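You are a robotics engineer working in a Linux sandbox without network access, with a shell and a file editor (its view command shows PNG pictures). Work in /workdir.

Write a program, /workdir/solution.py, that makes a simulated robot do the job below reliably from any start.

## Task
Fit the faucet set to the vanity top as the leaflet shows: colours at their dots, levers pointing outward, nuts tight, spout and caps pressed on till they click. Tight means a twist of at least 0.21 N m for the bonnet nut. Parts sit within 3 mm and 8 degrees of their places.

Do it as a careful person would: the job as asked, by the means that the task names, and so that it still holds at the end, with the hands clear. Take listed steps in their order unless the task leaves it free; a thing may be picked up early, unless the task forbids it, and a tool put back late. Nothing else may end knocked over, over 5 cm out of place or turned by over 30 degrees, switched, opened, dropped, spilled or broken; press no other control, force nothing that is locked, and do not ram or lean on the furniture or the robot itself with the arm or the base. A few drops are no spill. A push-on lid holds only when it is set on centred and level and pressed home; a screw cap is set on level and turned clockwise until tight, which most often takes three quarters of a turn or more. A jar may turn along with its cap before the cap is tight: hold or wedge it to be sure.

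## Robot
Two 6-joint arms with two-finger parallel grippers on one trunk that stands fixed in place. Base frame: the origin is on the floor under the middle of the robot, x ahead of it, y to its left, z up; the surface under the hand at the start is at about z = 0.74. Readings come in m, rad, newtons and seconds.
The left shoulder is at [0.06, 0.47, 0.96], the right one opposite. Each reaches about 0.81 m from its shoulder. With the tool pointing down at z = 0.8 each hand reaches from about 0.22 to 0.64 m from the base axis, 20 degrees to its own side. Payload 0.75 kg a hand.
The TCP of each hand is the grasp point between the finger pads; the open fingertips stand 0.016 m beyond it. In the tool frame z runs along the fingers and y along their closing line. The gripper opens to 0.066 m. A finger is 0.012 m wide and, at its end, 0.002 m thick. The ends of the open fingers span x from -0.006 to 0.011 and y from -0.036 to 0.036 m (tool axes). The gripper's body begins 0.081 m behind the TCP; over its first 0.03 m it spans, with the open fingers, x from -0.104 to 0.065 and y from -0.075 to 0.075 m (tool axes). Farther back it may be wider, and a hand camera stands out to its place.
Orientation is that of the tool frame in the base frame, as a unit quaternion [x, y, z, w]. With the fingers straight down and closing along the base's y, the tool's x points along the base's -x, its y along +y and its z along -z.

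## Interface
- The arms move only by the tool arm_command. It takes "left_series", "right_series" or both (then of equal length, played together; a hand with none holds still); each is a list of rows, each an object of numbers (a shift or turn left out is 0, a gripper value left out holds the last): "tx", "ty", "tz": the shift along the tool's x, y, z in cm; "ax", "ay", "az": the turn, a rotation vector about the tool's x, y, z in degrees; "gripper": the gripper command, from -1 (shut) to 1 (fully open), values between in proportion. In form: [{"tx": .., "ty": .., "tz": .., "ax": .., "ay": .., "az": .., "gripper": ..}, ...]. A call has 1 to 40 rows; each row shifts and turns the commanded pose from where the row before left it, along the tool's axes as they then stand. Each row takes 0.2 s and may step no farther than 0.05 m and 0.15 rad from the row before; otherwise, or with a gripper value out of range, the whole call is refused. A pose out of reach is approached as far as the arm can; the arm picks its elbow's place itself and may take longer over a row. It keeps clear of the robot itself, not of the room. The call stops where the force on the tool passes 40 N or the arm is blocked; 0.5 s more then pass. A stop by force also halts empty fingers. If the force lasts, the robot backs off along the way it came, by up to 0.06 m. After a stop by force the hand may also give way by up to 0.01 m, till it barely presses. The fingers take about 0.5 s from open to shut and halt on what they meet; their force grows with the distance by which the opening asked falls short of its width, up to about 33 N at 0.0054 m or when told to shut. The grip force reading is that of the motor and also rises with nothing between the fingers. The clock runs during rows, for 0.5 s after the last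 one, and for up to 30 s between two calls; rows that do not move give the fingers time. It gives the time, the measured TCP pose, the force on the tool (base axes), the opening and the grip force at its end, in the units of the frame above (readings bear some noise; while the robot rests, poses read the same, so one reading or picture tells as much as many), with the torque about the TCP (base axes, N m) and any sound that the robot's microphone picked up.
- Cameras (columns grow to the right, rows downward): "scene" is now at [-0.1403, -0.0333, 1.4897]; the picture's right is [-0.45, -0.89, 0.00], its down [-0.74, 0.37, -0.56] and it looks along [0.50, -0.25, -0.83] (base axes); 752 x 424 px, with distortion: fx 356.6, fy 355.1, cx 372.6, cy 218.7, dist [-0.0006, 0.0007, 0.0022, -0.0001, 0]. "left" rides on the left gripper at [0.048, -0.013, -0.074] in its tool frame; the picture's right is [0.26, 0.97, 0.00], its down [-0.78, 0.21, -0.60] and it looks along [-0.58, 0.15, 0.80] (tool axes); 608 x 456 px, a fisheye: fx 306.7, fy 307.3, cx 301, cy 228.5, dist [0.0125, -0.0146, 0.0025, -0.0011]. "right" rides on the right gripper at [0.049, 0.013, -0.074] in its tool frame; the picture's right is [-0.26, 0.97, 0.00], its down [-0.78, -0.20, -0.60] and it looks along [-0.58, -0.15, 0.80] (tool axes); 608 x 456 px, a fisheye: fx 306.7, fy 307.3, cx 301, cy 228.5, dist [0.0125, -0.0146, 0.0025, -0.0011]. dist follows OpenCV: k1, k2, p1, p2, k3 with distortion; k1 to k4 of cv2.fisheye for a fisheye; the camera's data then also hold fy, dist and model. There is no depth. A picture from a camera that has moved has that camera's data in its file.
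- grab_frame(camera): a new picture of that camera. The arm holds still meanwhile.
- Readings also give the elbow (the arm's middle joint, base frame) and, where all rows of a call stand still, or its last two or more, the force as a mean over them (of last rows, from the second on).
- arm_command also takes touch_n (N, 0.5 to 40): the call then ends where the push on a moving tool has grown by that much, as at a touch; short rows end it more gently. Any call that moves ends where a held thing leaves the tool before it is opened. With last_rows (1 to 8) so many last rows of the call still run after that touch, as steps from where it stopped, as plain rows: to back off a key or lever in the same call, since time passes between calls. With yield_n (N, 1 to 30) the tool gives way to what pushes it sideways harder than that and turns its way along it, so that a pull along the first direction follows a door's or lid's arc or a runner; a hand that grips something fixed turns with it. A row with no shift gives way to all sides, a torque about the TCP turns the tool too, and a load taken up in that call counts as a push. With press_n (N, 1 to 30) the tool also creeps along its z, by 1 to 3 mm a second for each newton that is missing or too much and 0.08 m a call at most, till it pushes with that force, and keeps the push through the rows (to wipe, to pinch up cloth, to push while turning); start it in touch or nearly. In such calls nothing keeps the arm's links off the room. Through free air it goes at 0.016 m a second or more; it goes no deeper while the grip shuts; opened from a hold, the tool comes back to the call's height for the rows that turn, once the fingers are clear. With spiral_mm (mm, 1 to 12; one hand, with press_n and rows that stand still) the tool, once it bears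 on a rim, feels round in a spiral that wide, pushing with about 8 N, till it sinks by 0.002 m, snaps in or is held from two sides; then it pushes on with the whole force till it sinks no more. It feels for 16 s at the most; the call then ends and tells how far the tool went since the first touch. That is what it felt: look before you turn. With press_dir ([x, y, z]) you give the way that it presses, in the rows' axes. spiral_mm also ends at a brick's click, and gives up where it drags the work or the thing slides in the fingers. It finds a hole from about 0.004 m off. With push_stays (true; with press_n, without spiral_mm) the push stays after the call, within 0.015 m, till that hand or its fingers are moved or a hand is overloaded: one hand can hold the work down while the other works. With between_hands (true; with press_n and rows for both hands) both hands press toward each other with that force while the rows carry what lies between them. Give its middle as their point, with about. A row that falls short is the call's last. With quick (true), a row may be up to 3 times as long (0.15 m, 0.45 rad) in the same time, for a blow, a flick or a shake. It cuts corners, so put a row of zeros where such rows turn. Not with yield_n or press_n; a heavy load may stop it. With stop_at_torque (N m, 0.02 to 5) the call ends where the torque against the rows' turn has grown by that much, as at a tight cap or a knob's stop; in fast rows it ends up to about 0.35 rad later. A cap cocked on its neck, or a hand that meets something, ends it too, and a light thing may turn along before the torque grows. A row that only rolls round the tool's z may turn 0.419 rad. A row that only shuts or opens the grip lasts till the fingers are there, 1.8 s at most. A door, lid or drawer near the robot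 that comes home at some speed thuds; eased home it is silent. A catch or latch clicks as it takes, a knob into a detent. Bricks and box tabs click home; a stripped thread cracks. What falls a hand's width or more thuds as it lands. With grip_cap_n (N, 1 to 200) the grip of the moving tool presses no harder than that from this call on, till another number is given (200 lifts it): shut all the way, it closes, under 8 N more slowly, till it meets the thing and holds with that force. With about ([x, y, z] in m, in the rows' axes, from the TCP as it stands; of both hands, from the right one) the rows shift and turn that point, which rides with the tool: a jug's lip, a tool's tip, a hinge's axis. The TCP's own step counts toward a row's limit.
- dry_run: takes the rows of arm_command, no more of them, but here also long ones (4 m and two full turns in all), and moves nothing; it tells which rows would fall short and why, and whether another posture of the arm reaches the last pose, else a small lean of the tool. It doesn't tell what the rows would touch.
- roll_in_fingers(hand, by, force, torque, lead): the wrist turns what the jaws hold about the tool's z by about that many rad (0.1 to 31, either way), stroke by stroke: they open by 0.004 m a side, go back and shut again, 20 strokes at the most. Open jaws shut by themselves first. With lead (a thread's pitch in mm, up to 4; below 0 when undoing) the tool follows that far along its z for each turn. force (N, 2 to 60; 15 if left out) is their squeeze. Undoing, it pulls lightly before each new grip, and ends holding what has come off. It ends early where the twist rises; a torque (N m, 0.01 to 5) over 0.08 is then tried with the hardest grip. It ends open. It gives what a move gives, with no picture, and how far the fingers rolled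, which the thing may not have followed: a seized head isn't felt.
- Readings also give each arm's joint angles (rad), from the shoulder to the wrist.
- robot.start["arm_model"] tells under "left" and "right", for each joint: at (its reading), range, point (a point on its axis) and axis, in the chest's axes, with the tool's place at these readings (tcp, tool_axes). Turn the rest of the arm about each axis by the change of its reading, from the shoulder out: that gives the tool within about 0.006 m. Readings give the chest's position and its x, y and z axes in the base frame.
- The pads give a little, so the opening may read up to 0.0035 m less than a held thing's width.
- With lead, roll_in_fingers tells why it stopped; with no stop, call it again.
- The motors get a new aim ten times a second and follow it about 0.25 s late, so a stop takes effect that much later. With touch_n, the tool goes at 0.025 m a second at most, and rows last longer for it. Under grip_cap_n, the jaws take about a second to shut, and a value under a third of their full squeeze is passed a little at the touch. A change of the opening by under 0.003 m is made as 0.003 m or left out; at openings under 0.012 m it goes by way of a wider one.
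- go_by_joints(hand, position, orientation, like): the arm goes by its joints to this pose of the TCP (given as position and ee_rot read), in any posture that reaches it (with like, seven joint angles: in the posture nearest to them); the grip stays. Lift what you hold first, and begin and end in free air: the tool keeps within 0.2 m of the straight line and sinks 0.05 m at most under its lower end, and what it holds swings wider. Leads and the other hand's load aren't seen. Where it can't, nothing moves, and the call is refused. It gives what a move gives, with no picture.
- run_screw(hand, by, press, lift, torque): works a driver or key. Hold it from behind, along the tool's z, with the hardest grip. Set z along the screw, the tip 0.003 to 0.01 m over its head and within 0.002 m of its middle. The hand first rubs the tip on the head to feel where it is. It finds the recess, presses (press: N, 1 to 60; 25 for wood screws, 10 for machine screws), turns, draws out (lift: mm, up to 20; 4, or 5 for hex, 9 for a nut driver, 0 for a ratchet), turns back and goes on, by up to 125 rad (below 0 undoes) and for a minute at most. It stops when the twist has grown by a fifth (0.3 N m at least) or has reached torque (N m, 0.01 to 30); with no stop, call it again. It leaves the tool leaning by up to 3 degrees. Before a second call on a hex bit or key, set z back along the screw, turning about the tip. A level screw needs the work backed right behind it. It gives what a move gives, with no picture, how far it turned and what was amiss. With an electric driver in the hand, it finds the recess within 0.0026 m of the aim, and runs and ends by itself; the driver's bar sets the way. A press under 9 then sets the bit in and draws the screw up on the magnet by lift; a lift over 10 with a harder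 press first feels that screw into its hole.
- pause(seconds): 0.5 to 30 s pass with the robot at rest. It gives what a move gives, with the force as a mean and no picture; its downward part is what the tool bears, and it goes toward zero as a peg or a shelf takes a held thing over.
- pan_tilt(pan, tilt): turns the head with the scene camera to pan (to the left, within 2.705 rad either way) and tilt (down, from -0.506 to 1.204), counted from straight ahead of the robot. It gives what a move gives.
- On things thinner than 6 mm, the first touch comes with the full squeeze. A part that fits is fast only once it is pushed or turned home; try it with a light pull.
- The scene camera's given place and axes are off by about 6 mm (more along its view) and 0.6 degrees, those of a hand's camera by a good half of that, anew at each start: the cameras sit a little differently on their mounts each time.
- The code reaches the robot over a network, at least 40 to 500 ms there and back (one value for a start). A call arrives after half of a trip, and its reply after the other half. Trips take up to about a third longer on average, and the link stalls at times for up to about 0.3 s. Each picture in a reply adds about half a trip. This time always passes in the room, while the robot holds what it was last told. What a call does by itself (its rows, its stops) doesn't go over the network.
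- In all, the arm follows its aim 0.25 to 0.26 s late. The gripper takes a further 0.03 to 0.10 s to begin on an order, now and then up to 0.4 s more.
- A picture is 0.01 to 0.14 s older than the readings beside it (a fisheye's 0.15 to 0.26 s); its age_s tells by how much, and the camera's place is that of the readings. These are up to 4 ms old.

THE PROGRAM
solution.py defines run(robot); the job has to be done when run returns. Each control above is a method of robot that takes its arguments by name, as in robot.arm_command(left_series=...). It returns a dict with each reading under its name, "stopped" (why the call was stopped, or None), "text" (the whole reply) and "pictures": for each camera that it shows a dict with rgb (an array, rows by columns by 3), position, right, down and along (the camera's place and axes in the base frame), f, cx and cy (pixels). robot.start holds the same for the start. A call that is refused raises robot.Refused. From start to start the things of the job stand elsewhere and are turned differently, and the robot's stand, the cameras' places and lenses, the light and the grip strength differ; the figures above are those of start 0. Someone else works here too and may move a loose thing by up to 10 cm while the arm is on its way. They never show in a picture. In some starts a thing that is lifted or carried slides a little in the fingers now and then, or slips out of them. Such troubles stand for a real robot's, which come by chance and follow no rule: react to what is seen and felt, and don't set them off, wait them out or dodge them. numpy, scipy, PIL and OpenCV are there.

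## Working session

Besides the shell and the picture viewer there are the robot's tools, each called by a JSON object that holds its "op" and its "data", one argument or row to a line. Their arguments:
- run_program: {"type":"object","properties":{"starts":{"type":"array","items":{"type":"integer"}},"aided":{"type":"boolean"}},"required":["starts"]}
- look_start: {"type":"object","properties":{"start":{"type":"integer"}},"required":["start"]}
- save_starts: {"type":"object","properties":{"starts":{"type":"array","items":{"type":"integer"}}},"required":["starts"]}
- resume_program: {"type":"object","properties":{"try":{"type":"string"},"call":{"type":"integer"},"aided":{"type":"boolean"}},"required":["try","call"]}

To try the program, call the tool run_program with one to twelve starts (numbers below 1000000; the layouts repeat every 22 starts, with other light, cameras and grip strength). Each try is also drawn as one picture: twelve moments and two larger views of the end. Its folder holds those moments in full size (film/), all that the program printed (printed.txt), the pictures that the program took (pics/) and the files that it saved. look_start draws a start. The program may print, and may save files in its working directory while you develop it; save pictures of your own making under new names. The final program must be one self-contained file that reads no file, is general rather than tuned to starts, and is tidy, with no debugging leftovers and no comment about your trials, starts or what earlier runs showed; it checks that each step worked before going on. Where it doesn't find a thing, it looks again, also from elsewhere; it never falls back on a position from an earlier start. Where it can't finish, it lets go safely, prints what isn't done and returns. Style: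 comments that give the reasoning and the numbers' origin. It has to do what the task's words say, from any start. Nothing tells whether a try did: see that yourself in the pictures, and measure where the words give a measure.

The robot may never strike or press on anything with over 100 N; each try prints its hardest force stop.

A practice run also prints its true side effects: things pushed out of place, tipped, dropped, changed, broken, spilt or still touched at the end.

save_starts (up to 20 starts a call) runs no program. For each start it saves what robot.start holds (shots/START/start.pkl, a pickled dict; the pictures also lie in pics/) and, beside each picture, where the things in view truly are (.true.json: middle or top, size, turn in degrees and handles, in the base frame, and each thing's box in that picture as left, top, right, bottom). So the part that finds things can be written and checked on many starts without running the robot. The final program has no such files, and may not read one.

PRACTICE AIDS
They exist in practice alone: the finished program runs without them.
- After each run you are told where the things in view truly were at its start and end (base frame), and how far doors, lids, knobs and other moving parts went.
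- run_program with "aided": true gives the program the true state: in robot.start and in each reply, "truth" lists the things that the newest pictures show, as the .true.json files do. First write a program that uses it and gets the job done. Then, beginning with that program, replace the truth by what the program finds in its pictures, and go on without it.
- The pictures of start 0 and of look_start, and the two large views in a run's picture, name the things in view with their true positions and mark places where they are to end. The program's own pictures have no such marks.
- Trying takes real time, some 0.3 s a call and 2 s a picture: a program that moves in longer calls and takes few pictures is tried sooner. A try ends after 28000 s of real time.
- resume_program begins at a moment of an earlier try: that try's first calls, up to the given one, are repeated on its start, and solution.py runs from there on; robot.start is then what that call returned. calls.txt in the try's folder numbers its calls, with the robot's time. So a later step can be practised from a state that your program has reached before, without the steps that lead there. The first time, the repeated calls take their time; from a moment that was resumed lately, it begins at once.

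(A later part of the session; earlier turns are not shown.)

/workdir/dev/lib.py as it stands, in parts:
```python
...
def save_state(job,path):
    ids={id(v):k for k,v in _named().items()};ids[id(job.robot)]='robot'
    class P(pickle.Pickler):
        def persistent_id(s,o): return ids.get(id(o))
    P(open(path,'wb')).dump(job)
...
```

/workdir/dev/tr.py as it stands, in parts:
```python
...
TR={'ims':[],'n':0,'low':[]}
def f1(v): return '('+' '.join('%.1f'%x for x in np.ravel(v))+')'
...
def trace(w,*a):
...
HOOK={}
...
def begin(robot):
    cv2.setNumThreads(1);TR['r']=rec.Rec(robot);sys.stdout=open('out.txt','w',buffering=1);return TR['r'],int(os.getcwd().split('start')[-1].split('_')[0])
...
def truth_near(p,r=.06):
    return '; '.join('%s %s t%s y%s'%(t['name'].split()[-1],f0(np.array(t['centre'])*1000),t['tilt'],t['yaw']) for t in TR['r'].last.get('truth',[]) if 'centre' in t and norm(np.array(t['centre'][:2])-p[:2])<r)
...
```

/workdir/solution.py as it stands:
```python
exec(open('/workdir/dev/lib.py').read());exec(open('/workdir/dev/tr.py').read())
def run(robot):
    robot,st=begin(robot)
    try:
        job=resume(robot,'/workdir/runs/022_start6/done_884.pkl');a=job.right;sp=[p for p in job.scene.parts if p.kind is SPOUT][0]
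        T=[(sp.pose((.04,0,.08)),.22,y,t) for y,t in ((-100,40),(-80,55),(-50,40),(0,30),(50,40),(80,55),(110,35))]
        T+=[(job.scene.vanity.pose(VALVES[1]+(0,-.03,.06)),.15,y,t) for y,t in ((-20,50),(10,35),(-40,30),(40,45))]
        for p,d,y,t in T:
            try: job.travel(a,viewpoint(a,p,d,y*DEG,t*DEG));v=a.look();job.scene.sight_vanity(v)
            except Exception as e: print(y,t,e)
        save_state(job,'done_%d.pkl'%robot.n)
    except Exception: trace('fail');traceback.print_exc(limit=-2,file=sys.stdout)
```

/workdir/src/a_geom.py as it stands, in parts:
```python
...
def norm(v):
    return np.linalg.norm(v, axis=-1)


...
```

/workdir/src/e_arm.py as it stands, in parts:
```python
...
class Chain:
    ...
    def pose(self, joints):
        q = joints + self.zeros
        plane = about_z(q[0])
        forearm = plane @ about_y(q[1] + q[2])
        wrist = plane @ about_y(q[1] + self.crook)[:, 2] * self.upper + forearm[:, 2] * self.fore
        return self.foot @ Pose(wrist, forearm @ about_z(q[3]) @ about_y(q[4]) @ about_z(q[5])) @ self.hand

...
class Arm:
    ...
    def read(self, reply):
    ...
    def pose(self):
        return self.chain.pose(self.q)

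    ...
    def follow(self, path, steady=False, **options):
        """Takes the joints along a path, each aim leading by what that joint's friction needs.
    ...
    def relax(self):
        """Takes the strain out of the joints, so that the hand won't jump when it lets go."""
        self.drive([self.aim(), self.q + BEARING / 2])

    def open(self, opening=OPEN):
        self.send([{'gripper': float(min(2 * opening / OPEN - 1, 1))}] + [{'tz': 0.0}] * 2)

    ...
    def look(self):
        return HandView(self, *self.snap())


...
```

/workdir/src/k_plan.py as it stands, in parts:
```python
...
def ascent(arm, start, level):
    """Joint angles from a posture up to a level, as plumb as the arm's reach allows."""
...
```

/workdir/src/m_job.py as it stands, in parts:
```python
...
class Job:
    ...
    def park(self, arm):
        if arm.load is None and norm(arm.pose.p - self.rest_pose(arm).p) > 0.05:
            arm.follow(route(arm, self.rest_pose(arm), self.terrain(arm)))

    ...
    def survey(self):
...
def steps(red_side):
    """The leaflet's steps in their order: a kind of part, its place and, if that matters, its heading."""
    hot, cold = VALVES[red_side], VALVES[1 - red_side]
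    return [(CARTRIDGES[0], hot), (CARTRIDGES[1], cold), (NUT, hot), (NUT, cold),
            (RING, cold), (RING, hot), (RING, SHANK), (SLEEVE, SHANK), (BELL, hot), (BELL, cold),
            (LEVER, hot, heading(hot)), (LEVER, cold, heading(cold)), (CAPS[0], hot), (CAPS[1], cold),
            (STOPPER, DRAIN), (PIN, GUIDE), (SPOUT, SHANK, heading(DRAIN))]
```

```bash
cd /workdir; cat src/m_job.py; cat dev/full.py dev/lib.py dev/tr.py dev/d7.py
```

```text
# ---------------------------------------------------------------- the job

def in_hand_doubt(held, pad, sway):
    """How a part may sit otherwise than thought: the fingers centre it between them, but it can
    slide along them and sway about their closing line."""
    frame = held.inv @ Pose(pad)
    carry = block_diag(frame.R, frame.R)
    carry[:3, 3:] = np.cross(frame.p, frame.R.T).T
    return carry @ np.diag([1.5 * MM, 0.8 * MM, 1.5 * MM, 0.4 * DEG, sway, 0.7 * DEG]) ** 2 @ carry.T


class Job:
    def __init__(self, robot):
        self.robot = robot
        self.right, self.left = self.arms = Arm(robot, 'right'), Arm(robot, 'left')
        self.scene = Scene(self.arms)
        self.astray, self.misses = None, []

    # ---- getting about

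    @staticmethod
    def rest_pose(arm):
        return Pose(arm.shoulder + (0.24, 0, 0.12), hand_axes(0))

    def other(self, arm):
        return self.left if arm is self.right else self.right

    def terrain(self, arm, part=None):
        """What stands in this arm's way: the other hand, and all things but the part."""
        other = self.other(arm)
        return self.scene.terrain([part, arm.load], [other.pose(body) for body in hand_bodies(other.opening)])

    def park(self, arm):
        if arm.load is None and norm(arm.pose.p - self.rest_pose(arm).p) > 0.05:
            arm.follow(route(arm, self.rest_pose(arm), self.terrain(arm)))

    def travel(self, arm, goal):
        # Where a part has just changed hands, the right one is on top and has to leave first.
        if arm is self.left or norm(self.left.pose.p - arm.pose.p) > 0.2:
            self.park(self.other(arm))
        arm.follow(route(arm, goal, self.terrain(arm)))
        self.park(self.other(arm))

    # ---- looking

    def survey(self):
        views = []
        tours = {self.right: [(0.48, -0.15, 0.42, -20, 0, 0), (0.42, -0.25, 0.45, -35, 0, 0),
                              (0.47, -0.33, 0.40, 20, 5, -15), (0.42, -0.4, 0.42, 50, 0, 0)],
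                 self.left: [(0.3, 0, 0.36, 20, -15, 10), (0.38, -0.15, 0.42, -20, 0, 0), (0.42, -0.2, 0.45, 25, 0, 0)]}
        self.left.move(self.rest_pose(self.left), 0.17)
        for arm, tour in tours.items():
            snaps = []
            for x, y, distance, *angles in tour:
                goal = viewpoint(arm, np.array([x, y, TABLE]), distance, *np.multiply(angles, DEG))
                arm.follow(arm.sweep(arm.q, arm.reach(goal)))
                snaps.append(arm.snap())
            if arm is self.right:
                arm.follow(arm.sweep(arm.q, arm.reach(self.rest_pose(arm))))
            arm.find_mount(snaps)
            views += [HandView(arm, *snap) for snap in snaps]
        self.scene.find_vanity(views)
        tours = {self.left: [(-0.17, 0.24, 60, -24), (-0.24, 0.3, 30, -24), (-0.17, 0.36, 60, -24),
                             (-0.03, 0.42, 30, -24), (-0.03, 0.42, -30, -12)],
                 self.right: [(-0.03, -0.3, -60, -24), (-0.03, -0.24, -30, -24), (-0.17, -0.36, 0, -24),
                              (-0.17, -0.34, 60, -24), (-0.17, -0.44, 55, -24)]}
        for arm, tour in tours.items():
            for x, y, *angles in tour:
                target = self.scene.vanity.pose((x, y, TABLE - DECK))
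                self.travel(arm, viewpoint(arm, target, 0.35, *np.multiply(angles, DEG)))
                views.append(arm.look())
                self.scene.sight_vanity(views[-1])
        self.scene.learn_colours(views)
        self.scene.find_leaflet(views[:7])
        self.find_parts(views)

    def areas(self, near):
        """The middles of the patches into which the table falls, the nearest first."""
        middles = self.scene.vanity.pose(np.r_[box((-170, 60), both(290, 480), [-85]), box((-90, 90), [0], [-85])])
        return sorted(middles, key=lambda middle: norm(middle - near))

    def look_round(self, target, distance, tilts=(-24, -5, 15)):
        """Views of a place from several sides, taken as they are asked for."""
        arm = min(self.arms, key=lambda arm: norm(target - arm.shoulder))
        for pose in lookouts(arm, target, distance, tilts, self.scene.terrain()):
            self.travel(arm, pose)
            if arm.opening < OPEN - 3 * MM:
                arm.open()
            view = arm.look()
            self.scene.sight_vanity(view)
            yield view

    def find_parts(self, views):
        missing = self.scene.find_parts(views)
        for middle in self.areas(self.right.shoulder):
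            if missing:
                missing = self.scene.find_parts(list(self.look_round(middle, 0.3)))
        if missing:
            raise Trouble('not found: ' + ', '.join(missing))

    def hunt(self, goal):
        """Finds the part that has gone astray. It may also be back in its holder, or on its goal."""
        part, last = self.astray.part, self.astray.place
        seats = [part] + [Thing(part.kind, goal.pose.shifted(Z * up), clear=goal.clear - up)
                          for up in np.arange(0, goal.clear, 6 * MM)]
        for middle in [np.r_[last[:2], min(self.scene.terrain().height(last), DECK)]] + self.areas(last):
            found = self.scene.find_stray(part.kind, list(self.look_round(middle, 0.3)), middle, 0.17, seats)
            if found:
                views = list(self.look_round(found.middle, 0.17 + np.ptp(part.kind.points) / 2))
                found = self.scene.find_stray(part.kind, views, found.middle, 0.04, seats)
            if found:
                self.astray = None
                return self.scene.enter(views, found)
        raise Trouble(f'the {part.kind.name} is nowhere to be seen')

    def look_in_hand(self, arm):
        """Measures how the part sits in the fingers. One view tells its tilt less well than the
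        pose in which it was gripped, which therefore stands unless the part has plainly slid."""
        part, view = arm.load, arm.look()
        shape, pad = part.kind.shape, arm.grip.pad
        best = view.fit(shape, view.hand @ arm.held, in_hand_doubt(arm.held, pad, 0.4 * DEG), reaches=(5, 3, 2, 1.5, 1.2))
        doubt, bar = in_hand_doubt(arm.held, pad, 3 * DEG), best.score + 0.1
        shifts = grid(6 * MM, 0.6 * MM, view.hand.R[:, 0], view.hand.R[:, 2])
        for pivot in (0, 6, -6, 12, -12, 20, -20):
            pose = view.slide(shape, view.hand @ arm.held.turned(turn(Y * pivot * DEG), pad), shifts)
            match = view.fit(shape, pose, doubt, reaches=(5, 3, 2, 1.5, 1.2))
            if match.score > bar:
                best, bar = match, match.score + 0.03
        trace('hand', view, part, best)
        if best.score > 0.35:
            arm.held = view.hand.inv @ best.pose
        view.cover(best.pose(part.kind.points))
        self.scene.sight_vanity(view)

    # ---- carrying

    def pick(self, part, carry):
        arm, grip, handed = carry.arm, carry.grip, self.left.load is part
        grasp = part.pose @ carry.grasp
        hover = grasp.shifted(Z * (min(part.points[:, 2].max() - grasp(grip.pad)[2], 30 * MM) + 25 * MM))
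        roomy = self.scene.terrain([part]).headroom(hover(hand_points(OPEN)), 8 * MM) > 8 * MM
        arm.grip = grip
        arm.open(OPEN if roomy else grip.gape)
        self.travel(arm, hover)
        before, view = part.middle, arm.look()
        self.scene.unsettle(part, *(4 * MM, 4 * MM, 2 * DEG) * handed)
        for corners in fingers(FINGER_BLADE, self.left.opening) * handed:
            view.cover(self.left.pose(corners), 1)
        self.misses.append(grasp)
        if not self.scene.sight(view, part, 0.35) or norm(part.middle - before) > 12 * MM:
            if handed:
                raise Trouble(f'the {part.kind.name} is not seen in the other hand')
            raise Astray(part, before, 'is not where it was')
        arm.open(grip.gape)
        arm.ease(part.pose @ carry.grasp, grip.pad)
        held = arm.pose.inv @ part.pose
        if norm(held(grip.point) - grip.pad) > 4 * MM:
            raise Trouble(f'the fingers did not get down beside the {part.kind.name}')
        arm.shut(grip.force)
        trace('shut', arm, grip)
        if not max(grip.width - 4 * MM, grip.width / 2) < arm.opening < grip.width + 3 * MM:
            raise Trouble(f'the {part.kind.name} was missed')
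        self.misses.pop()
        # The fingers have centred the part and set it parallel to their faces.
        held = held.turned(swing(held.R @ grip.axis, held.R @ grip.axis * [1, 0, 1]), held(grip.point))
        arm.load, arm.held = part, held.shifted(-Y * held(grip.point)[1])
        if handed:
            self.release(self.left)
            self.left.move(self.left.pose @ Pose(-Z * 50 * MM))
        arm.move(arm.pose.shifted(Z * 35 * MM), 0.04)

    def poise(self, carry):
        """Brings the part's foot plumb over its place, just clear of it."""
        arm, above = carry.arm, carry.end.shifted(Z * (carry.stop.clear + 4 * MM))
        self.travel(arm, above.shifted(Z * 16 * MM) @ arm.held.inv)
        self.look_in_hand(arm)
        arm.ease(above @ arm.held.inv, arm.held.p)

    @staticmethod
    def lower(arm, place, gate, free):
        """Lets the part down in short steps until it bears, which is when the push exceeds the free
        one. It is steered till it is in its gate. Gives its foot's height over its place."""
        for _ in range(40):
            off = place - arm.pose(arm.held.p)
            height = -off[2]
            trace('lower', arm, off)
            if arm.push() > free + 2.2 or height < -4 * MM:
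                break
            step = np.clip(0.6 * min(height, abs(height - gate)), 2.5 * MM, 6 * MM)
            arm.inch(-Z * step, 0.7 * off * (height > gate - 4 * MM), arm.held.p)
        return height

    @staticmethod
    def release(arm):
        arm.load = None
        arm.relax()
        arm.open(arm.grip.gape)

    @staticmethod
    def withdraw(arm, part):
        arm.follow(ascent(arm, arm.q, part.points[:, 2].max() + 35 * MM)[1:])

    def set_down(self, carry):
        arm, part = carry.arm, carry.arm.load
        self.lower(arm, carry.end.p, 5 * MM, arm.free_push())
        part.put(Pose([*arm.pose(arm.held.p)[:2], carry.end.p[2]], carry.end.R))
        self.release(arm)
        self.withdraw(arm, part)

    def fetch(self, part, goal):
        """Brings the part over its goal in the right hand, by way of other stops if need be."""
        for _ in range(5):
            for arm in self.arms:
                if arm.load:
                    part.put(arm.pose @ arm.held)
            carry = Planner(self.scene, part, goal, self.misses).next_carry()
            if carry.arm.load is None:
                self.pick(part, carry)
            self.poise(carry)
            if carry.stop is goal:
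                return carry
            if not carry.stop.aloft:
                self.set_down(carry)
        raise Trouble(f'the {part.kind.name} could not be brought over')

    # ---- fitting

    def grip_nut(self, arm, stroke):
        """Turns the open hand back to the start of the stroke and grips there."""
        now = np.argmin([norm(arm.pose.twist_to(hand)[3:]) for hand in stroke])
        back = [hand.shifted(Z * 12 * MM) for hand in stroke[now::-1]]
        arm.follow(arm.line(arm.pose, back[0], 0.05) + [arm.reach(hand) for hand in back])
        arm.ease(stroke[0], NUT_GRIP.pad)
        arm.shut(HARDEST)
        if abs(arm.opening - NUT_GRIP.width) > 4 * MM:
            raise Trouble('the bonnet nut was missed')

    def tighten(self, nut, home):
        arm, foot = self.right, home.p + Z * 2 * MM   # halfway down its thread
        stroke, snug, turned = plan_strokes(arm, foot, self.scene.terrain([nut])), False, 0
        trace('strokes', len(stroke), np.arccos(-stroke[0].axis[2]) / DEG)
        arm.grip = NUT_GRIP
        arm.open(NUT_GRIP.gape)
        self.travel(arm, stroke[0].shifted(Z * 12 * MM))
        while turned < 6 * 360:   # the thread has some three turns
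            self.grip_nut(arm, stroke)
            start, held, twists = arm.pose, arm.pose.inv(foot), []
            # The fingers slip and wander off a tight nut, so the turn goes in short pieces, and
            # in very short ones from a fresh grip once the nut has met resistance.
            pieces = np.arange(1.5, 21, 1.5)[:, None] if snug else np.array_split(
                np.arange(1, len(stroke)) * 5, int(np.ceil(len(stroke) / 5 - 0.2)))
            aims = [arm.aim()]
            for angles in pieces:
                aims = aims[-1:] + [arm.chain.joints(start.turned(turn(-Z * angle * DEG), foot)) + BEARING
                                    for angle in angles]
                stopped = arm.drive(aims, stop_at_torque=1.0 if snug else 0.25)
                twists.append(arm.torque[2])
                wandered = norm((arm.pose(held) - foot)[:2]) > 3.5 * MM
                trace('turn', arm, foot - arm.pose(held))
                if stopped or wandered or (np.mean(twists[-3:]) > 0.38 if snug else twists[-1] > 0.22):
                    break
            else:
                stopped = wandered = False
            turned += angles[-1]
            arm.relax()
            arm.open(NUT_GRIP.gape)
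            # The wrist's own friction, 0.04 N m, is in the reading.
            if snug and np.convolve(twists, np.ones(3) / 3).max() > TIGHT + 0.1:
                if not self.sits(nut, home):
                    raise Trouble('the bonnet nut binds before it is down')
                return
            snug = bool(stopped or wandered or twists[-1] > 0.22)
        raise Trouble('the bonnet nut does not get tight')

    @staticmethod
    def wiggle(arm, place, radius, push):
        """Rubs the part round its place with a light push, until it sinks."""
        start, inward = arm.pose(arm.held.p), arm.bearing(place) + np.pi
        for angle in np.arange(6) * np.pi / 3:
            off = place + about_z(inward + angle)[:, 0] * radius - arm.pose(arm.held.p)
            arm.bear(np.clip(push - arm.push(), -2, 2), off, arm.held.p)
            trace('wiggle', arm, place - arm.pose(arm.held.p))
            if arm.pose(arm.held.p)[2] < start[2] - 2 * MM:
                break

    def set_on(self, carry):
        arm, place, fit = carry.arm, carry.end.p, FITS[carry.arm.load.kind]
        for attempt in range(2):
            if attempt:
                self.poise(carry)   # it may have slid in the fingers
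            free = arm.free_push()
            for radius in (0, 1.2 * MM, 2 * MM, 3 * MM):
                if radius:
                    self.wiggle(arm, place, radius, free + 3)
                if self.lower(arm, place, fit.gate - fit.rest, free) < 2.8 * MM:
                    return
        raise Trouble(f'the {arm.load.kind.name} does not go on')

    @staticmethod
    def press(arm):
        arm.shut(HARDEST)
        start = arm.pose(arm.grip.pad)
        for _ in range(16):
            trace('press', arm, start - arm.pose(arm.grip.pad))
            if arm.clicked:
                return
            if arm.push() < 26:   # push fits take 24 N at the most
                arm.bear(3, 0.7 * (start - arm.pose(arm.grip.pad)), arm.grip.pad)
        raise Trouble(f'the {arm.load.kind.name} did not click')

    def sits(self, part, pose):
        """Looks whether the part has that pose, with something to spare of the 3 mm and 8 degrees."""
        part.pose, seen = pose, False
        self.scene.unsettle(part, 1.2 * MM, 5 * MM, 3 * DEG, 6 * DEG)
        for view in self.look_round(part.middle, 0.15 + part.kind.top / 2, tilts=(30,)):
            if self.scene.sight(view, part):
                seen, off, skew = True, part.middle - pose(part.kind.middle), pose.twist_to(part.pose)[3:]
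                trace('sits', self, part, off, skew)
                if norm(off) < 2.6 * MM and norm(skew[:2 if part.kind.round else 3]) < 6 * DEG:
                    return True
        if not seen and not part.fitted:
            raise Astray(part, pose.p, 'is not seen in its place')
        return False

    def place(self, kind, home):
        """Sets a part of this kind on its place, and presses it home if it is a push fit."""
        arm, fit, pressed = self.right, FITS[kind], kind in (*CAPS, SPOUT)
        goal = Stop(home.shifted(Z * (fit.rest - fit.home)), fit.clear - fit.rest)
        part = self.hunt(goal) if self.astray else arm.load or self.left.load or min(
            (part for part in self.scene.parts if part.kind is kind and not part.fitted),
            key=lambda part: norm(part.pose.p - home.p))
        if not (pressed and arm.load and arm.clicked):
            self.set_on(self.fetch(part, goal))
        trace('down', self, part, home)
        if pressed:
            self.press(arm)
        part.put(home, sunk=-fit.home, clear=goal.clear)
        self.release(arm)
        self.withdraw(arm, part)
        if not pressed and not self.sits(part, goal.pose):
            raise Trouble(f'the {kind.name} does not sit right')
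        part.fitted = True
        return part

    # ---- keeping at it

    def recover(self):
        """Opens the fingers that hold nothing."""
        for arm in self.arms:
            if arm.grip and not arm.load and arm.opening < arm.grip.gape - 3 * MM:
                self.release(arm)

    def persist(self, action, *arguments, tries=9):
        for left in range(tries)[::-1]:
            try:
                self.recover()
                return action(*arguments)
            except (Trouble, self.robot.Refused) as trouble:
                trace('FAIL', trouble)
                if isinstance(trouble, Astray):
                    self.astray, self.left.load, self.right.load = trouble, None, None
                    self.scene.parts.remove(trouble.part)
                if not left:
                    raise Trouble(trouble) from None

    def fit(self, kind, place, yaw=0.0):
        home = self.scene.vanity.pose @ Pose(place + Z * FITS[kind].home, turn(Z * yaw))
        self.misses, self.right.clicked = [], False
        part = self.persist(self.place, kind, home)
        if kind is NUT:
            self.persist(self.tighten, part, home, tries=3)
        part.pose = home
        trace('done', self, part, home)


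def steps(red_side):
    """The leaflet's steps in their order: a kind of part, its place and, if that matters, its heading."""
    hot, cold = VALVES[red_side], VALVES[1 - red_side]
    return [(CARTRIDGES[0], hot), (CARTRIDGES[1], cold), (NUT, hot), (NUT, cold),
            (RING, cold), (RING, hot), (RING, SHANK), (SLEEVE, SHANK), (BELL, hot), (BELL, cold),
            (LEVER, hot, heading(hot)), (LEVER, cold, heading(cold)), (CAPS[0], hot), (CAPS[1], cold),
            (STOPPER, DRAIN), (PIN, GUIDE), (SPOUT, SHANK, heading(DRAIN))]
exec(open('/workdir/dev/lib.py').read());exec(open('/workdir/dev/tr.py').read())
def done(job,part,end):
    a=job.right;a.open();v=a.look();job.scene.sight_vanity(v);sh=job.scene.exposed(part);m=v.fit(sh,end,spread(.0015,.002,.05,1e-5 if part.kind.round else .1),reaches=(5,3,2,1.5,1.2));print('  done %.2f'%m.score,f1((m.pose.p-end.p)*1000),f1(end.twist_to(m.pose)[3:]/DEG),truth_near(end.p));keep(v,[(sh,m.pose)],'done')
    save_state(job,'done_%d.pkl'%TR['r'].n)
HOOK.update(down=lambda *a:0,done=done)
def run(robot):
    robot,st=begin(robot)
    try:
        job=Job(robot);job.survey();TR['go']=1;print(len(job.scene.parts),'parts',job.scene.vanity.pose.p);save_state(job,'done_%d.pkl'%robot.n);bad=[]
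        for step in STEPS:
            if any(norm(step[1]-b)<.001 for b in bad): continue
            try: job.fit(*step)
            except (Trouble,ValueError) as e:
                trace('FAIL',e);bad.append(step[1])
                for a in job.arms:
                    if a.load: job.scene.parts.remove(a.load);a.load=None
                    if a.pose.p[2]<1.02: a.relax();a.open(a.opening+.02);a.follow(ascent(a,a.q,1.03));a.open();a.look()
    except Exception: trace('fail');traceback.print_exc(limit=-2,file=sys.stdout)
import glob,sys,pickle,os
sys.path.insert(0,'/workdir/dev')
for _f in sorted(glob.glob('/workdir/src/[a-z]_*.py')): exec(compile(open(_f).read(),_f,'exec'))
np.set_printoptions(precision=2,suppress=True,linewidth=200)
def crop(view,items,size=300,rgb=None,pad=1.25,label='',box=None):
    """items: (shape,pose)"""
    O=[view.outline(s,p)[1] for s,p in items];A=np.concatenate(O)
    A=np.clip(A,0,[608,456]);c=(A.min(0)+A.max(0))/2;h=max((A.max(0)-A.min(0)).max()*pad/2,15)
    if box: c=np.array(box[:2],float);h=box[2]
    k=size/2/h
    M=np.array([[-k,0,size/2+k*c[0]],[0,-k,size/2+k*c[1]]])
    im=cv2.warpAffine((view.rgb if rgb is None else rgb).astype(np.uint8)[:,:,::-1],M,(size,size),flags=cv2.INTER_CUBIC)
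    for j,o in enumerate(O):
        for p,s in zip(o,view.shows(o)):
            q=M@[p[0],p[1],1];cv2.circle(im,(int(q[0]*8),int(q[1]*8)),6,[(0,255,0),(255,0,255),(0,255,255)][j%3] if s else (0,0,255),-1,cv2.LINE_AA,3)
    cv2.putText(im,label,(2,12),0,.4,(0,0,0),3);cv2.putText(im,label,(2,12),0,.4,(255,255,255))
    return im
def sheet(ims,cols=5,name='m1'):
    ims=list(ims)
    while len(ims)%cols: ims.append(ims[0]*0)
    cv2.imwrite(f'/workdir/pics/{name}.png',np.vstack([np.hstack(ims[i:i+cols]) for i in range(0,len(ims),cols)]))
def picpose(p): return Pose(p['position'],Rotation.from_matrix(np.c_[p['right'],p['down'],p['along']]).as_matrix())
from scipy.spatial import cKDTree
def measure(v,pix,nor,reach):
    steps=np.arange(-np.ceil(2*reach),np.ceil(2*reach)+.1,.25)
    a,c=v.contrast(pix[:,None]+steps[:,None]*nor[:,None],nor[:,None])
    lo,mid,hi=a[:,:-8],a[:,4:-4],a[:,8:];pk=(mid>=a[:,3:-5])&(mid>a[:,5:-3]);off=steps[4:-4]+np.clip((hi-lo)/np.maximum(4*mid-2*lo-2*hi,1e-6),-.5,.5)
    st=pk*v.edgeness(c[:,4:-4]);b=np.arange(len(pix)),(st*np.sqrt(mid)*np.exp(-.5*(off/reach)**2)).argmax(1)
    return off[b],st[b]/(1+(2*off[b]/reach)**2)
def multifit(make,par,obs,sig=1.5,reaches=(3,3,2,2,1.5,1.2,1.2),free=None,fixed=(),quiet=False):
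    """make(par)->shape ; obs: list of [view,pose]; free: per-view pose spread"""
    names=[k for k in par if k not in fixed];p0=dict(par);par=dict(par);pri=[o[1] for o in obs]
    for reach in reaches:
        base=make(par);pert=[make({**par,k:par[k]+.1}) for k in names];H=np.eye(len(names))/sig**2;g=np.array([p0[k]-par[k] for k in names])/sig**2;keep=[];rs=[]
        for o,pr in zip(obs,pri):
            v,pose=o;pt,pix,nor=v.outline(base,pose,2);s=v.shows(pix)
            if s.sum()<15: continue
            pt,pix,nor=pt[s],pix[s],nor[s];off,w=measure(v,pix,nor,reach);J=[]
            for sh in pert:
                p2,x2,n2=v.outline(sh,pose,2);d,i=cKDTree(p2).query(pt);c=(n2[i]*nor).sum(1)
                j=((x2[i]-pix)*unit(nor+n2[i]*np.sign(c)[:,None])).sum(1)/.1;lim=1.5*.307/norm(pose(pt)-v.pose.p)
                J.append(j*(np.abs(c)>.9)*(np.abs(j)<lim))
            J=np.array(J).T;rs.append(off[w>.3])
            if free is not None:
                K=np.transpose([((v.project(pose.nudged(st)(pt))-pix)*nor).sum(1) for st in np.eye(6)*1e-5])/1e-5;S=np.diag(free**-2.)
                A=np.linalg.inv(K.T@(K*w[:,None])+S);Bm=K.T@(J*w[:,None]);b=K.T@(w*off)+S@pose.twist_to(pr);H-=Bm.T@A@Bm;g-=Bm.T@A@b;keep.append((o,A,Bm,b))
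            H+=J.T@(J*w[:,None]);g+=J.T@(w*off)
        d=np.linalg.solve(H,g)
        for k,x in zip(names,d): par[k]+=x
        for o,A,Bm,b in keep: o[1]=o[1].nudged(A@(b-Bm@d))
    if not quiet: print(len(rs),'views, mad %.2f'%np.median(np.abs(np.concatenate(rs))),' '.join(f'{k}={par[k]:.2f}({s:.2f})' for k,s in zip(names,np.sqrt(np.diag(np.linalg.inv(H))))))
    return par
def trace(*a): pass
def _named():
    G=globals();N={k:v for k,v in G.items() if isinstance(v,type) and k[0].isupper()}
    N.update({k.name:k for k in [*GRIPS,BLOCK,BOARD]});return N
def save_state(job,path):
    ids={id(v):k for k,v in _named().items()};ids[id(job.robot)]='robot'
    class P(pickle.Pickler):
        def persistent_id(s,o): return ids.get(id(o))
    P(open(path,'wb')).dump(job)
def load_state(path,robot=None):
    N={**_named(),'robot':robot}
    class U(pickle.Unpickler):
        def persistent_load(s,k): return N[k]
    return U(open(path,'rb')).load()
import rec,time,traceback
TR={'ims':[],'n':0,'low':[]}
def f1(v): return '('+' '.join('%.1f'%x for x in np.ravel(v))+')'
def f0(v): return '('+' '.join('%.0f'%x for x in np.ravel(v))+')'
def keep(view,items,label):
    os.makedirs('tr',exist_ok=True);TR['n']+=1
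    try: cv2.imwrite('tr/%04d_%s.png'%(TR['r'].n,label.split()[0]),crop(view,items,250,label='            '+label,pad=1.6))
    except Exception: pass
RUNS=('lower','turn','wiggle','press')
def trace(w,*a):
    n=TR['r'].n
    if w=='hunt' and not TR.get('go') or w in('sight','vanity') and not TR.get('go') or w=='ease' and a[1][2]<-.001: return
    if w=='lower': TR['low'].append((-a[1]*1000,a[0].push()));return
    if TR['low']:
        L=TR['low'];TR['low']=[]
        print('\n' if TR.get('last') in RUNS else '',n,'  lower',len(L),'free %.1f'%L[0][1],'max %.1f'%max(norm(o[:2]) for o,p in L),*[f1(o)+'%.0f'%p for o,p in L[-3:]]);TR['last']=None
    if w!=TR.get('last') and TR.get('last') in RUNS: print()
    if w in RUNS or w=='ease':
        if w!=TR.get('last'): print(n,' ',w,end=' ')
        print('%.0f:%.0f'%(norm(a[1][:2])*1000,a[0].torque[2]*100) if w=='turn' else f1(-a[1]*1000)+'%.0f'%a[0].push(),end=' ')
    elif w=='hunt': print(n,'  hunt',a[0].name,*['%.2f/%.2f%s'%(*r[:2],f0(np.r_[r[2].middle*1000,np.arccos(np.clip(r[2].pose.axis[2],-1,1))/DEG])) for r in a[1][:3]])
    elif w=='sight':
        v,t,m=a;print(n,'  sight',t.kind.name,'%.2f/%.2f'%(m.score,m.seen),f1((m.pose.p-t.pose.p)*1000));keep(v,[(Exposed(t.kind.shape,t.sunk),m.pose)],'see %.2f'%m.score)
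    elif w=='vanity':
        v,t,m=a;print(n,'  vanity %.2f/%.2f'%(m.score,m.seen),f1(((m.pose@t.pose.inv)(v.hand.p)-v.hand.p)*1000))
    elif w=='hand':
        v,t,m=a;h=v.arm.held;pickle.dump(dict(n=n,kind=t.kind.name,mount=(v.arm.mount.p,v.arm.mount.R),held=(h.p,h.R),hand=(v.hand.p,v.hand.R),opening=v.opening,pad=v.arm.grip.pad,side=v.arm.side),open('hand.pkl','ab'));g=v.hand.inv@(m.pose or v.hand@h);c=v.arm.grip.point
        print(n,'  hand %.2f/%.2f'%(m.score,m.seen),f1(g(c)*1000),'d',f1((g(c)-h(c))*1000),'rot',f1(turn_of(g.R@h.R.T)/DEG),'w%.1f'%(v.opening*1000));keep(v,[(t.kind.shape,v.hand@g)],'hand %.2f'%m.score)
    elif w=='shut': print(n,' ',w,'%.1f of %.1f'%(a[0].opening*1000,a[1].width*1000),a[0].reply[a[0].side+'_grip_force'])
    elif w=='plan':
        p,c=a[:2];print(n,'PLAN',p.kind.name,f0(p.pose.p*1000),'cost',f1(a[2:]),'t%.0f'%time.process_time(),end=' ')
        print(*((c.arm.side,'g%g tilt %.0f/%.0f'%(c.grip.cost,np.arctan2(-c.grasp.R[2,0],-c.grasp.R[2,2])/DEG,np.arcsin(c.grasp.R[2,1])/DEG),'q',f1(c.arm.chain.joints(p.pose@c.grasp)),f1(c.arm.chain.joints(c.end@c.grasp)),'to',f0(c.end.p*1000)) if c.arm else ()))
    elif w in HOOK: HOOK[w](*a)
    else: print(n,' ',w,*[f1(x) if isinstance(x,(np.ndarray,float)) else x for x in a])
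    TR['last']=w
HOOK={}
def said(arm): return ' / '.join(l for l in arm.reply['text'].split('\n') if not l.startswith(('left_','right_','chest','head','clock','right joints','left joints')))
def begin(robot):
    cv2.setNumThreads(1);TR['r']=rec.Rec(robot);sys.stdout=open('out.txt','w',buffering=1);return TR['r'],int(os.getcwd().split('start')[-1].split('_')[0])
def resume(robot,path):
    job=load_state(path,robot)
    for a in job.arms: a.read(robot.start)
    TR['go']=1
    return job
def truth_near(p,r=.06):
    return '; '.join('%s %s t%s y%s'%(t['name'].split()[-1],f0(np.array(t['centre'])*1000),t['tilt'],t['yaw']) for t in TR['r'].last.get('truth',[]) if 'centre' in t and norm(np.array(t['centre'][:2])-p[:2])<r)
def views_of(run,state,ns=None):
    job=load_state(f'/workdir/runs/{run}/{state}.pkl');L=rec.load(run);V={}
    for n in ns or range(int(state.split('_')[1])+1):
        if L[n][0]=='grab_frame':
            a=getattr(job,L[n][1]['camera']);pic=rec.decode(L[n][2])['pictures'][a.side];r=[l[2] for l in L[:n+1] if a.side+'_gripper_width' in l[2]][-1]
            V[n]=HandView(a,pic,a.nominal.joints(camera_of(pic)@a.read_mount.inv,np.delete(r[a.side+'_joint angles'],2)*a.signs),r[a.side+'_gripper_width']);V[n].raw=pic['rgb']
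    return job,V
exec(open('/workdir/dev/lib.py').read());exec(open('/workdir/dev/tr.py').read())
class R: n=0
TR['r']=R
def upgrade(job):
    for p in job.scene.parts:
        if not hasattr(p,'clear'): p.clear={LEVER:.02,SPOUT:.04}.get(p.kind,max(p.sunk,0));p.holder=None
    job.astray=None;job.misses=[]
    for a in job.arms: a.clicked=False;a.grip=None
    return job
_t=trace
def trace(w,*a):
    if a[2]>float(os.environ.get('C',2.5)) or a[0].pose.p[2]>.84: _t(w,*a)
if __name__=='__main__':
 for f in sys.argv[1:]:
  job=upgrade(load_state(f));print(f)
  for kind,place,*yaw in steps(0):
    fit=FITS[kind];home=job.scene.vanity.pose@Pose(place+Z*fit.home,turn(Z*(yaw or [0])[0]))
    try:
      part=min((p for p in job.scene.parts if p.kind is kind and not p.fitted),key=lambda p:norm(p.pose.p-home.p));g=Stop(home.shifted(Z * (fit.rest - fit.home)), fit.clear - fit.rest)
      for i in range(3):
        c=Planner(job.scene,part,g,[]).next_carry();part.put(c.end)
        job.left.load=None
        if c.stop.aloft: job.left.load=part;job.left.grip=c.grip;job.left.held=c.grasp.inv;job.left.q=job.left.reach(c.end@c.grasp)
        if c.stop is g: break
    except (Trouble,ValueError) as e: print(e);job.left.load=None
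    part.pose=home;part.fitted=True
```

```bash
cd /workdir; cat dev/rec.py dev/f.py dev/o.sh dev/ev.py dev/ed.py; ls runs | tail -20; du -sh runs; df -h . | tail -1
```

```text
import pickle,gzip,cv2,numpy as np
class Rec:
    """logs every call (pictures by reference to their order)"""
    def __init__(s,robot):
        s.r=robot;s.start=robot.start;s.Refused=robot.Refused;s.f=open('rec.pkl','wb');s.n=0;s.put('start',{},robot.start)
    def put(s,name,kw,rep):
        rep=dict(rep);rep['pictures']={k:{**p,'rgb':cv2.imencode('.png',p['rgb'],[cv2.IMWRITE_PNG_COMPRESSION,1])[1]} for k,p in rep.get('pictures',{}).items()}
        pickle.dump((name,kw,rep),s.f);s.f.flush()
    def __getattr__(s,name):
        def call(**kw):
            rep=getattr(s.r,name)(**kw);s.n+=1;s.last=rep;s.put(name,kw,rep);return rep
        return call
def load(run):
    out=[]
    with open(f'/workdir/runs/{run}/rec.pkl','rb') as f:
        while True:
            try: out.append(pickle.load(f))
            except (EOFError,pickle.UnpicklingError): return out
def decode(rep):
    return {**rep,'pictures':{k:{**p,'rgb':cv2.imdecode(p['rgb'],1)} for k,p in rep['pictures'].items()}}
class Replay:
    """feeds a recorded run's replies back, in order"""
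    class Refused(Exception): pass
    def __init__(s,run): s.L=load(run);s.start=decode(s.L[0][2]);s.n=0
    def __getattr__(s,name):
        def call(**kw):
            s.n+=1;n,k,r=s.L[s.n];assert n==name,(s.n,n,name);return decode(r)
        return call
import sys,glob,re
for d in sorted(sum((glob.glob(f'/workdir/runs/{a}*') for a in sys.argv[1:]),[])):
    L=open(d+'/out.txt').read().split('\n');print('==',d.split('/')[-1],*[l for l in L if ' parts ' in l]);plan=0
    for i,l in enumerate(L):
        if 'PLAN' in l: plan=i
        if 'FAIL' in l or 'Error' in l: print('  ',re.sub(r' t\d+| q \(.*\) to',' ',L[plan])[:110].replace('PLAN ',''),'|',L[i-1][-70:] if i-1>plan else '','|',l.replace('; the commanded pose is now the measured one','').replace('  FAIL','').replace(' hand was stopped: stopped','')[:120])
o () 
{ 
    awk -v a=$2 -v b=$3 '{if($1+0>0)n=$1+0} n>=a&&n<=b' runs/$1/out.txt | cut -c1-${4:-200}
}
"""truth track of a named thing: dev/ev.py run name from to [side]"""
import sys;sys.path.insert(0,'/workdir/dev')
import rec,numpy as np
from scipy.spatial.transform import Rotation
f0=lambda v:'('+' '.join('%.0f'%x for x in v)+')'
def track(L,name,a,b,s='right'):
    last=None
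    for i in range(a,min(b+1,len(L))):
        n,k,r=L[i]
        if s+'_position' not in r: continue
        p=np.array(r[s+'_position']);R=Rotation.from_quat(r[s+'_ee_rot']).as_matrix()
        T=[t for t in r.get('truth',[]) if name in t['name']]
        if not T: continue
        t=min(T,key=lambda t:np.linalg.norm(t['centre']-p));c=np.array(t['centre']);rel=(c-p)@R*1000;w=r[s+'_gripper_width']*1000
        key=np.r_[rel,t['tilt'],w];key2=np.r_[c*1000,t['tilt'],w]
        if last is None or (abs(key-last[0]).max()>2.2 and abs(key2-last[1]).max()>1.2) or i==b or 'heard' in r['text']:
            print(i,f0(c*1000),'t%d y%d'%(t['tilt'],t['yaw']),'rel',f0(rel),'w%.1f'%w,'F',f0(r[s+'_force']),*[l for l in r['text'].split('\n') if 'heard' in l]);last=key,key2
if __name__=='__main__':
    track(rec.load(sys.argv[1]),sys.argv[2],int(sys.argv[3]),int(sys.argv[4]),*sys.argv[5:])
def sub(f,*pairs):
    s=open(f).read()
    for a,b in zip(pairs[::2],pairs[1::2]):
        assert s.count(a)==1,(f,a,s.count(a));s=s.replace(a,b)
    open(f,'w').write(s)
def between(f,a,b,new):
    """replaces from the start of a up to (not including) b"""
    s=open(f).read();assert s.count(a)==1,(f,a,s.count(a));i=s.index(a);j=len(s) if b is None else s.index(b,i+1)
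    open(f,'w').write(s[:i]+new+s[j:])
014_start12
015_start12
016_start12
017_start12
018_start18
019_start12
020_start12
021_start0
021_start1
021_start18
021_start4
022_start1
022_start10
022_start13
022_start15
022_start16
022_start3
022_start6
022_start8
023_start6
1.2G	runs
/dev/vda        252G  2.9G   79G   4% /
```

View /workdir/start0/pics/000_scene.png

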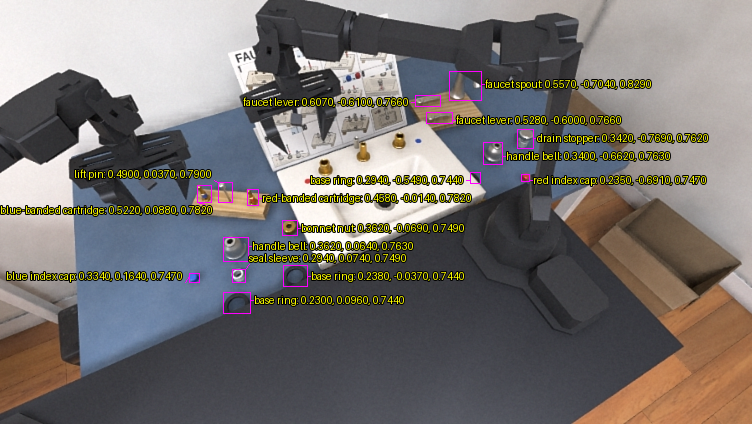

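```bash
cd /workdir; cat > dev/full.py <<'E'
exec(open('/workdir/dev/lib.py').read());exec(open('/workdir/dev/tr.py').read())
def done(job,part,end):
    print(TR['r'].n,'  done',part.kind.name,'|',truth_near(end.p,.03))
    save_state(job,'done_%d.pkl'%TR['r'].n)
def sits(job,part,off,skew): print(TR['r'].n,'  sits',f1(off*1000),f1(skew/DEG))
HOOK.update(down=lambda *a:0,done=done,sits=sits)
def work(job,todo):
    bad=[]
    for step in todo:
        if any(norm(step[1]-b)<.001 for b in bad): continue
        try: job.fit(*step)
        except Trouble as e:
            trace('GIVEUP',e);bad.append(step[1]);job.astray=None
            for a in job.arms:
                if a.load: job.scene.parts.remove(a.load);a.load=None
                if a.pose.p[2]<1.02: a.relax();a.open(a.opening+.02);a.follow(ascent(a,a.q,1.03));a.open();a.look()
            if len(bad)>1: break
def run(robot):
    robot,st=begin(robot)
    try:
        job=Job(robot);job.survey();TR['go']=1;print(len(job.scene.parts),'parts',job.scene.vanity.pose.p);save_state(job,'done_%d.pkl'%robot.n)
        work(job,steps(job.scene.red_side))
        for a in job.arms: job.park(a)
    except Exception: trace('fail');traceback.print_exc(limit=-3,file=sys.stdout)
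E
cp dev/full.py solution.py
```

```text
(no output)
```

{"op": "run_program", "data": {
  "starts": [2,5,7,9],
  "aided": true
}}

```text
start 2: the program ran to its end; ended at 24 s after 16 calls; force stops 0; side effects: none; picture: runs/024_start2/film.png
truly, at the start (base frame, m): red-banded cartridge middle [0.591, 0.159, 0.782], turned -96.0 degrees; handle bell middle [0.485, 0.221, 0.763], turned -115.0 degrees; faucet lever middle [0.537, -0.482, 0.766], turned -64.0 degrees; blue-banded cartridge middle [0.603, 0.278, 0.782], turned -96.0 degrees; handle bell middle [0.351, -0.522, 0.763], turned -95.0 degrees; faucet lever middle [0.609, -0.446, 0.766], turned -64.0 degrees; base ring middle [0.302, 0.107, 0.744], turned -103.0 degrees; base ring middle [0.398, -0.407, 0.744], turned -107.0 degrees; base ring middle [0.322, 0.25, 0.744], turned -88.0 degrees; seal sleeve middle [0.394, 0.144, 0.749], turned -53.0 degrees; lift pin middle [0.597, 0.219, 0.79], turned -96.0 degrees; drain stopper middle [0.334, -0.603, 0.762], turned -122.0 degrees; bonnet nut middle [0.42, 0.086, 0.749], turned -94.0 degrees; red index cap middle [0.355, -0.466, 0.747], turned -76.0 degrees; bonnet nut middle [0.42, -0.48, 0.749], turned -67.0 degrees; blue index cap middle [0.49, 0.286, 0.747], turned -96.0 degrees
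truly, at the end (base frame, m): red-banded cartridge middle [0.591, 0.159, 0.782], turned -96.0 degrees; handle bell middle [0.485, 0.221, 0.763], turned -115.0 degrees; faucet lever middle [0.537, -0.482, 0.766], turned -64.0 degrees; blue-banded cartridge middle [0.603, 0.278, 0.782], turned -96.0 degrees; handle bell middle [0.351, -0.522, 0.763], turned -95.0 degrees; faucet lever middle [0.609, -0.446, 0.766], turned -64.0 degrees; base ring middle [0.302, 0.107, 0.744], turned -103.0 degrees; base ring middle [0.398, -0.407, 0.744], turned -107.0 degrees; base ring middle [0.322, 0.25, 0.744], turned -88.0 degrees; seal sleeve middle [0.394, 0.144, 0.749], turned -53.0 degrees; lift pin middle [0.597, 0.219, 0.79], turned -96.0 degrees; drain stopper middle [0.334, -0.603, 0.762], turned -122.0 degrees; bonnet nut middle [0.42, 0.086, 0.749], turned -94.0 degrees; red index cap middle [0.355, -0.466, 0.747], turned -76.0 degrees; bonnet nut middle [0.42, -0.48, 0.749], turned -67.0 degrees; blue index cap middle [0.49, 0.286, 0.747], turned -96.0 degrees

start 5: the program ran to its end; ended at 27 s after 16 calls; force stops 0; side effects: none; picture: runs/024_start5/film.png
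truly, at the start (base frame, m): red-banded cartridge middle [0.525, 0.124, 0.782], turned -81.0 degrees; handle bell middle [0.414, 0.23, 0.763], turned -95.0 degrees; faucet lever middle [0.524, -0.441, 0.766], turned -85.0 degrees; blue-banded cartridge middle [0.506, 0.243, 0.782], turned -81.0 degrees; handle bell middle [0.433, -0.549, 0.763], turned -111.0 degrees; faucet lever middle [0.604, -0.434, 0.766], turned -85.0 degrees; base ring middle [0.333, 0.094, 0.744], turned -87.0 degrees; base ring middle [0.267, -0.452, 0.744], turned -95.0 degrees; base ring middle [0.272, 0.241, 0.744], turned -90.0 degrees; seal sleeve middle [0.24, 0.108, 0.749], turned -125.0 degrees; lift pin middle [0.515, 0.184, 0.79], turned -81.0 degrees; drain stopper middle [0.332, -0.623, 0.762], turned -112.0 degrees; bonnet nut middle [0.399, 0.138, 0.749], turned -59.0 degrees; red index cap middle [0.36, -0.536, 0.747], turned -64.0 degrees; bonnet nut middle [0.357, -0.394, 0.749], turned -118.0 degrees; blue index cap middle [0.313, 0.168, 0.747], turned -110.0 degrees
truly, at the end (base frame, m): red-banded cartridge middle [0.525, 0.124, 0.782], turned -81.0 degrees; handle bell middle [0.414, 0.23, 0.763], turned -95.0 degrees; faucet lever middle [0.524, -0.441, 0.766], turned -85.0 degrees; blue-banded cartridge middle [0.506, 0.243, 0.782], turned -81.0 degrees; handle bell middle [0.433, -0.549, 0.763], turned -111.0 degrees; faucet lever middle [0.604, -0.434, 0.766], turned -85.0 degrees; base ring middle [0.333, 0.094, 0.744], turned -87.0 degrees; base ring middle [0.267, -0.452, 0.744], turned -95.0 degrees; base ring middle [0.272, 0.241, 0.744], turned -90.0 degrees; seal sleeve middle [0.24, 0.108, 0.749], turned -125.0 degrees; lift pin middle [0.515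, 0.184, 0.79], turned -81.0 degrees; drain stopper middle [0.332, -0.623, 0.762], turned -112.0 degrees; bonnet nut middle [0.399, 0.138, 0.749], turned -59.0 degrees; red index cap middle [0.36, -0.536, 0.747], turned -64.0 degrees; bonnet nut middle [0.357, -0.394, 0.749], turned -118.0 degrees; blue index cap middle [0.313, 0.168, 0.747], turned -110.0 degrees

start 7: the program ran to its end; ended at 25 s after 16 calls; force stops 0; side effects: none; picture: runs/024_start7/film.png
truly, at the start (base frame, m): red-banded cartridge middle [0.609, 0.134, 0.782], turned -88.0 degrees; handle bell middle [0.415, 0.198, 0.763], turned -107.0 degrees; faucet lever middle [0.498, -0.487, 0.766], turned -92.0 degrees; blue-banded cartridge middle [0.604, 0.254, 0.782], turned -88.0 degrees; handle bell middle [0.371, -0.517, 0.763], turned -102.0 degrees; faucet lever middle [0.577, -0.49, 0.766], turned -92.0 degrees; base ring middle [0.313, 0.112, 0.744], turned -79.0 degrees; base ring middle [0.256, -0.413, 0.744], turned -109.0 degrees; base ring middle [0.321, 0.266, 0.744], turned -108.0 degrees; seal sleeve middle [0.24, 0.153, 0.749], turned -74.0 degrees; lift pin middle [0.607, 0.194, 0.79], turned -88.0 degrees; drain stopper middle [0.417, -0.6, 0.762], turned -65.0 degrees; bonnet nut middle [0.491, 0.168, 0.749], turned -78.0 degrees; red index cap middle [0.328, -0.448, 0.747], turned -58.0 degrees; bonnet nut middle [0.409, -0.403, 0.749], turned -101.0 degrees; blue index cap middle [0.407, 0.271, 0.747], turned -79.0 degrees
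truly, at the end (base frame, m): red-banded cartridge middle [0.609, 0.134, 0.782], turned -88.0 degrees; handle bell middle [0.415, 0.198, 0.763], turned -107.0 degrees; faucet lever middle [0.498, -0.487, 0.766], turned -92.0 degrees; blue-banded cartridge middle [0.604, 0.254, 0.782], turned -88.0 degrees; handle bell middle [0.371, -0.517, 0.763], turned -102.0 degrees; faucet lever middle [0.577, -0.49, 0.766], turned -92.0 degrees; base ring middle [0.313, 0.112, 0.744], turned -79.0 degrees; base ring middle [0.256, -0.413, 0.744], turned -109.0 degrees; base ring middle [0.321, 0.266, 0.744], turned -108.0 degrees; seal sleeve middle [0.24, 0.153, 0.749], turned -74.0 degrees; lift pin middle [0.607, 0.194, 0.79], turned -88.0 degrees; drain stopper middle [0.417, -0.6, 0.762], turned -65.0 degrees; bonnet nut middle [0.491, 0.168, 0.749], turned -78.0 degrees; red index cap middle [0.328, -0.448, 0.747], turned -58.0 degrees; bonnet nut middle [0.409, -0.403, 0.749], turned -101.0 degrees; blue index cap middle [0.407, 0.271, 0.747], turned -79.0 degrees

start 9: the program ran to its end; ended at 32 s after 16 calls; force stops 0; side effects: none; picture: runs/024_start9/film.png
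truly, at the start (base frame, m): red-banded cartridge middle [0.546, 0.054, 0.782], turned -83.0 degrees; handle bell middle [0.445, 0.12, 0.763], turned -111.0 degrees; faucet lever middle [0.464, -0.568, 0.766], turned -101.0 degrees; blue-banded cartridge middle [0.531, 0.173, 0.782], turned -83.0 degrees; handle bell middle [0.363, -0.614, 0.763], turned -91.0 degrees; faucet lever middle [0.543, -0.584, 0.766], turned -101.0 degrees; base ring middle [0.278, 0.013, 0.744], turned -126.0 degrees; base ring middle [0.279, -0.569, 0.744], turned -91.0 degrees; base ring middle [0.298, 0.143, 0.744], turned -70.0 degrees; seal sleeve middle [0.363, 0.059, 0.749], turned -67.0 degrees; lift pin middle [0.539, 0.114, 0.79], turned -83.0 degrees; drain stopper middle [0.318, -0.689, 0.762], turned -84.0 degrees; bonnet nut middle [0.463, -0.004, 0.749], turned -79.0 degrees; red index cap middle [0.38, -0.541, 0.747], turned -117.0 degrees; bonnet nut middle [0.274, -0.479, 0.749], turned -76.0 degrees; blue index cap middle [0.38, 0.106, 0.747], turned -114.0 degrees
truly, at the end (base frame, m): red-banded cartridge middle [0.546, 0.054, 0.782], turned -83.0 degrees; handle bell middle [0.445, 0.12, 0.763], turned -111.0 degrees; faucet lever middle [0.464, -0.568, 0.766], turned -101.0 degrees; blue-banded cartridge middle [0.531, 0.173, 0.782], turned -83.0 degrees; handle bell middle [0.363, -0.614, 0.763], turned -91.0 degrees; faucet lever middle [0.543, -0.584, 0.766], turned -101.0 degrees; base ring middle [0.278, 0.013, 0.744], turned -126.0 degrees; base ring middle [0.279, -0.569, 0.744], turned -91.0 degrees; base ring middle [0.298, 0.143, 0.744], turned -70.0 degrees; seal sleeve middle [0.363, 0.059, 0.749], turned -67.0 degrees; lift pin middle [0.539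, 0.114, 0.79], turned -83.0 degrees; drain stopper middle [0.318, -0.689, 0.762], turned -84.0 degrees; bonnet nut middle [0.463, -0.004, 0.749], turned -79.0 degrees; red index cap middle [0.38, -0.541, 0.747], turned -117.0 degrees; bonnet nut middle [0.274, -0.479, 0.749], turned -76.0 degrees; blue index cap middle [0.38, 0.106, 0.747], turned -114.0 degrees
```

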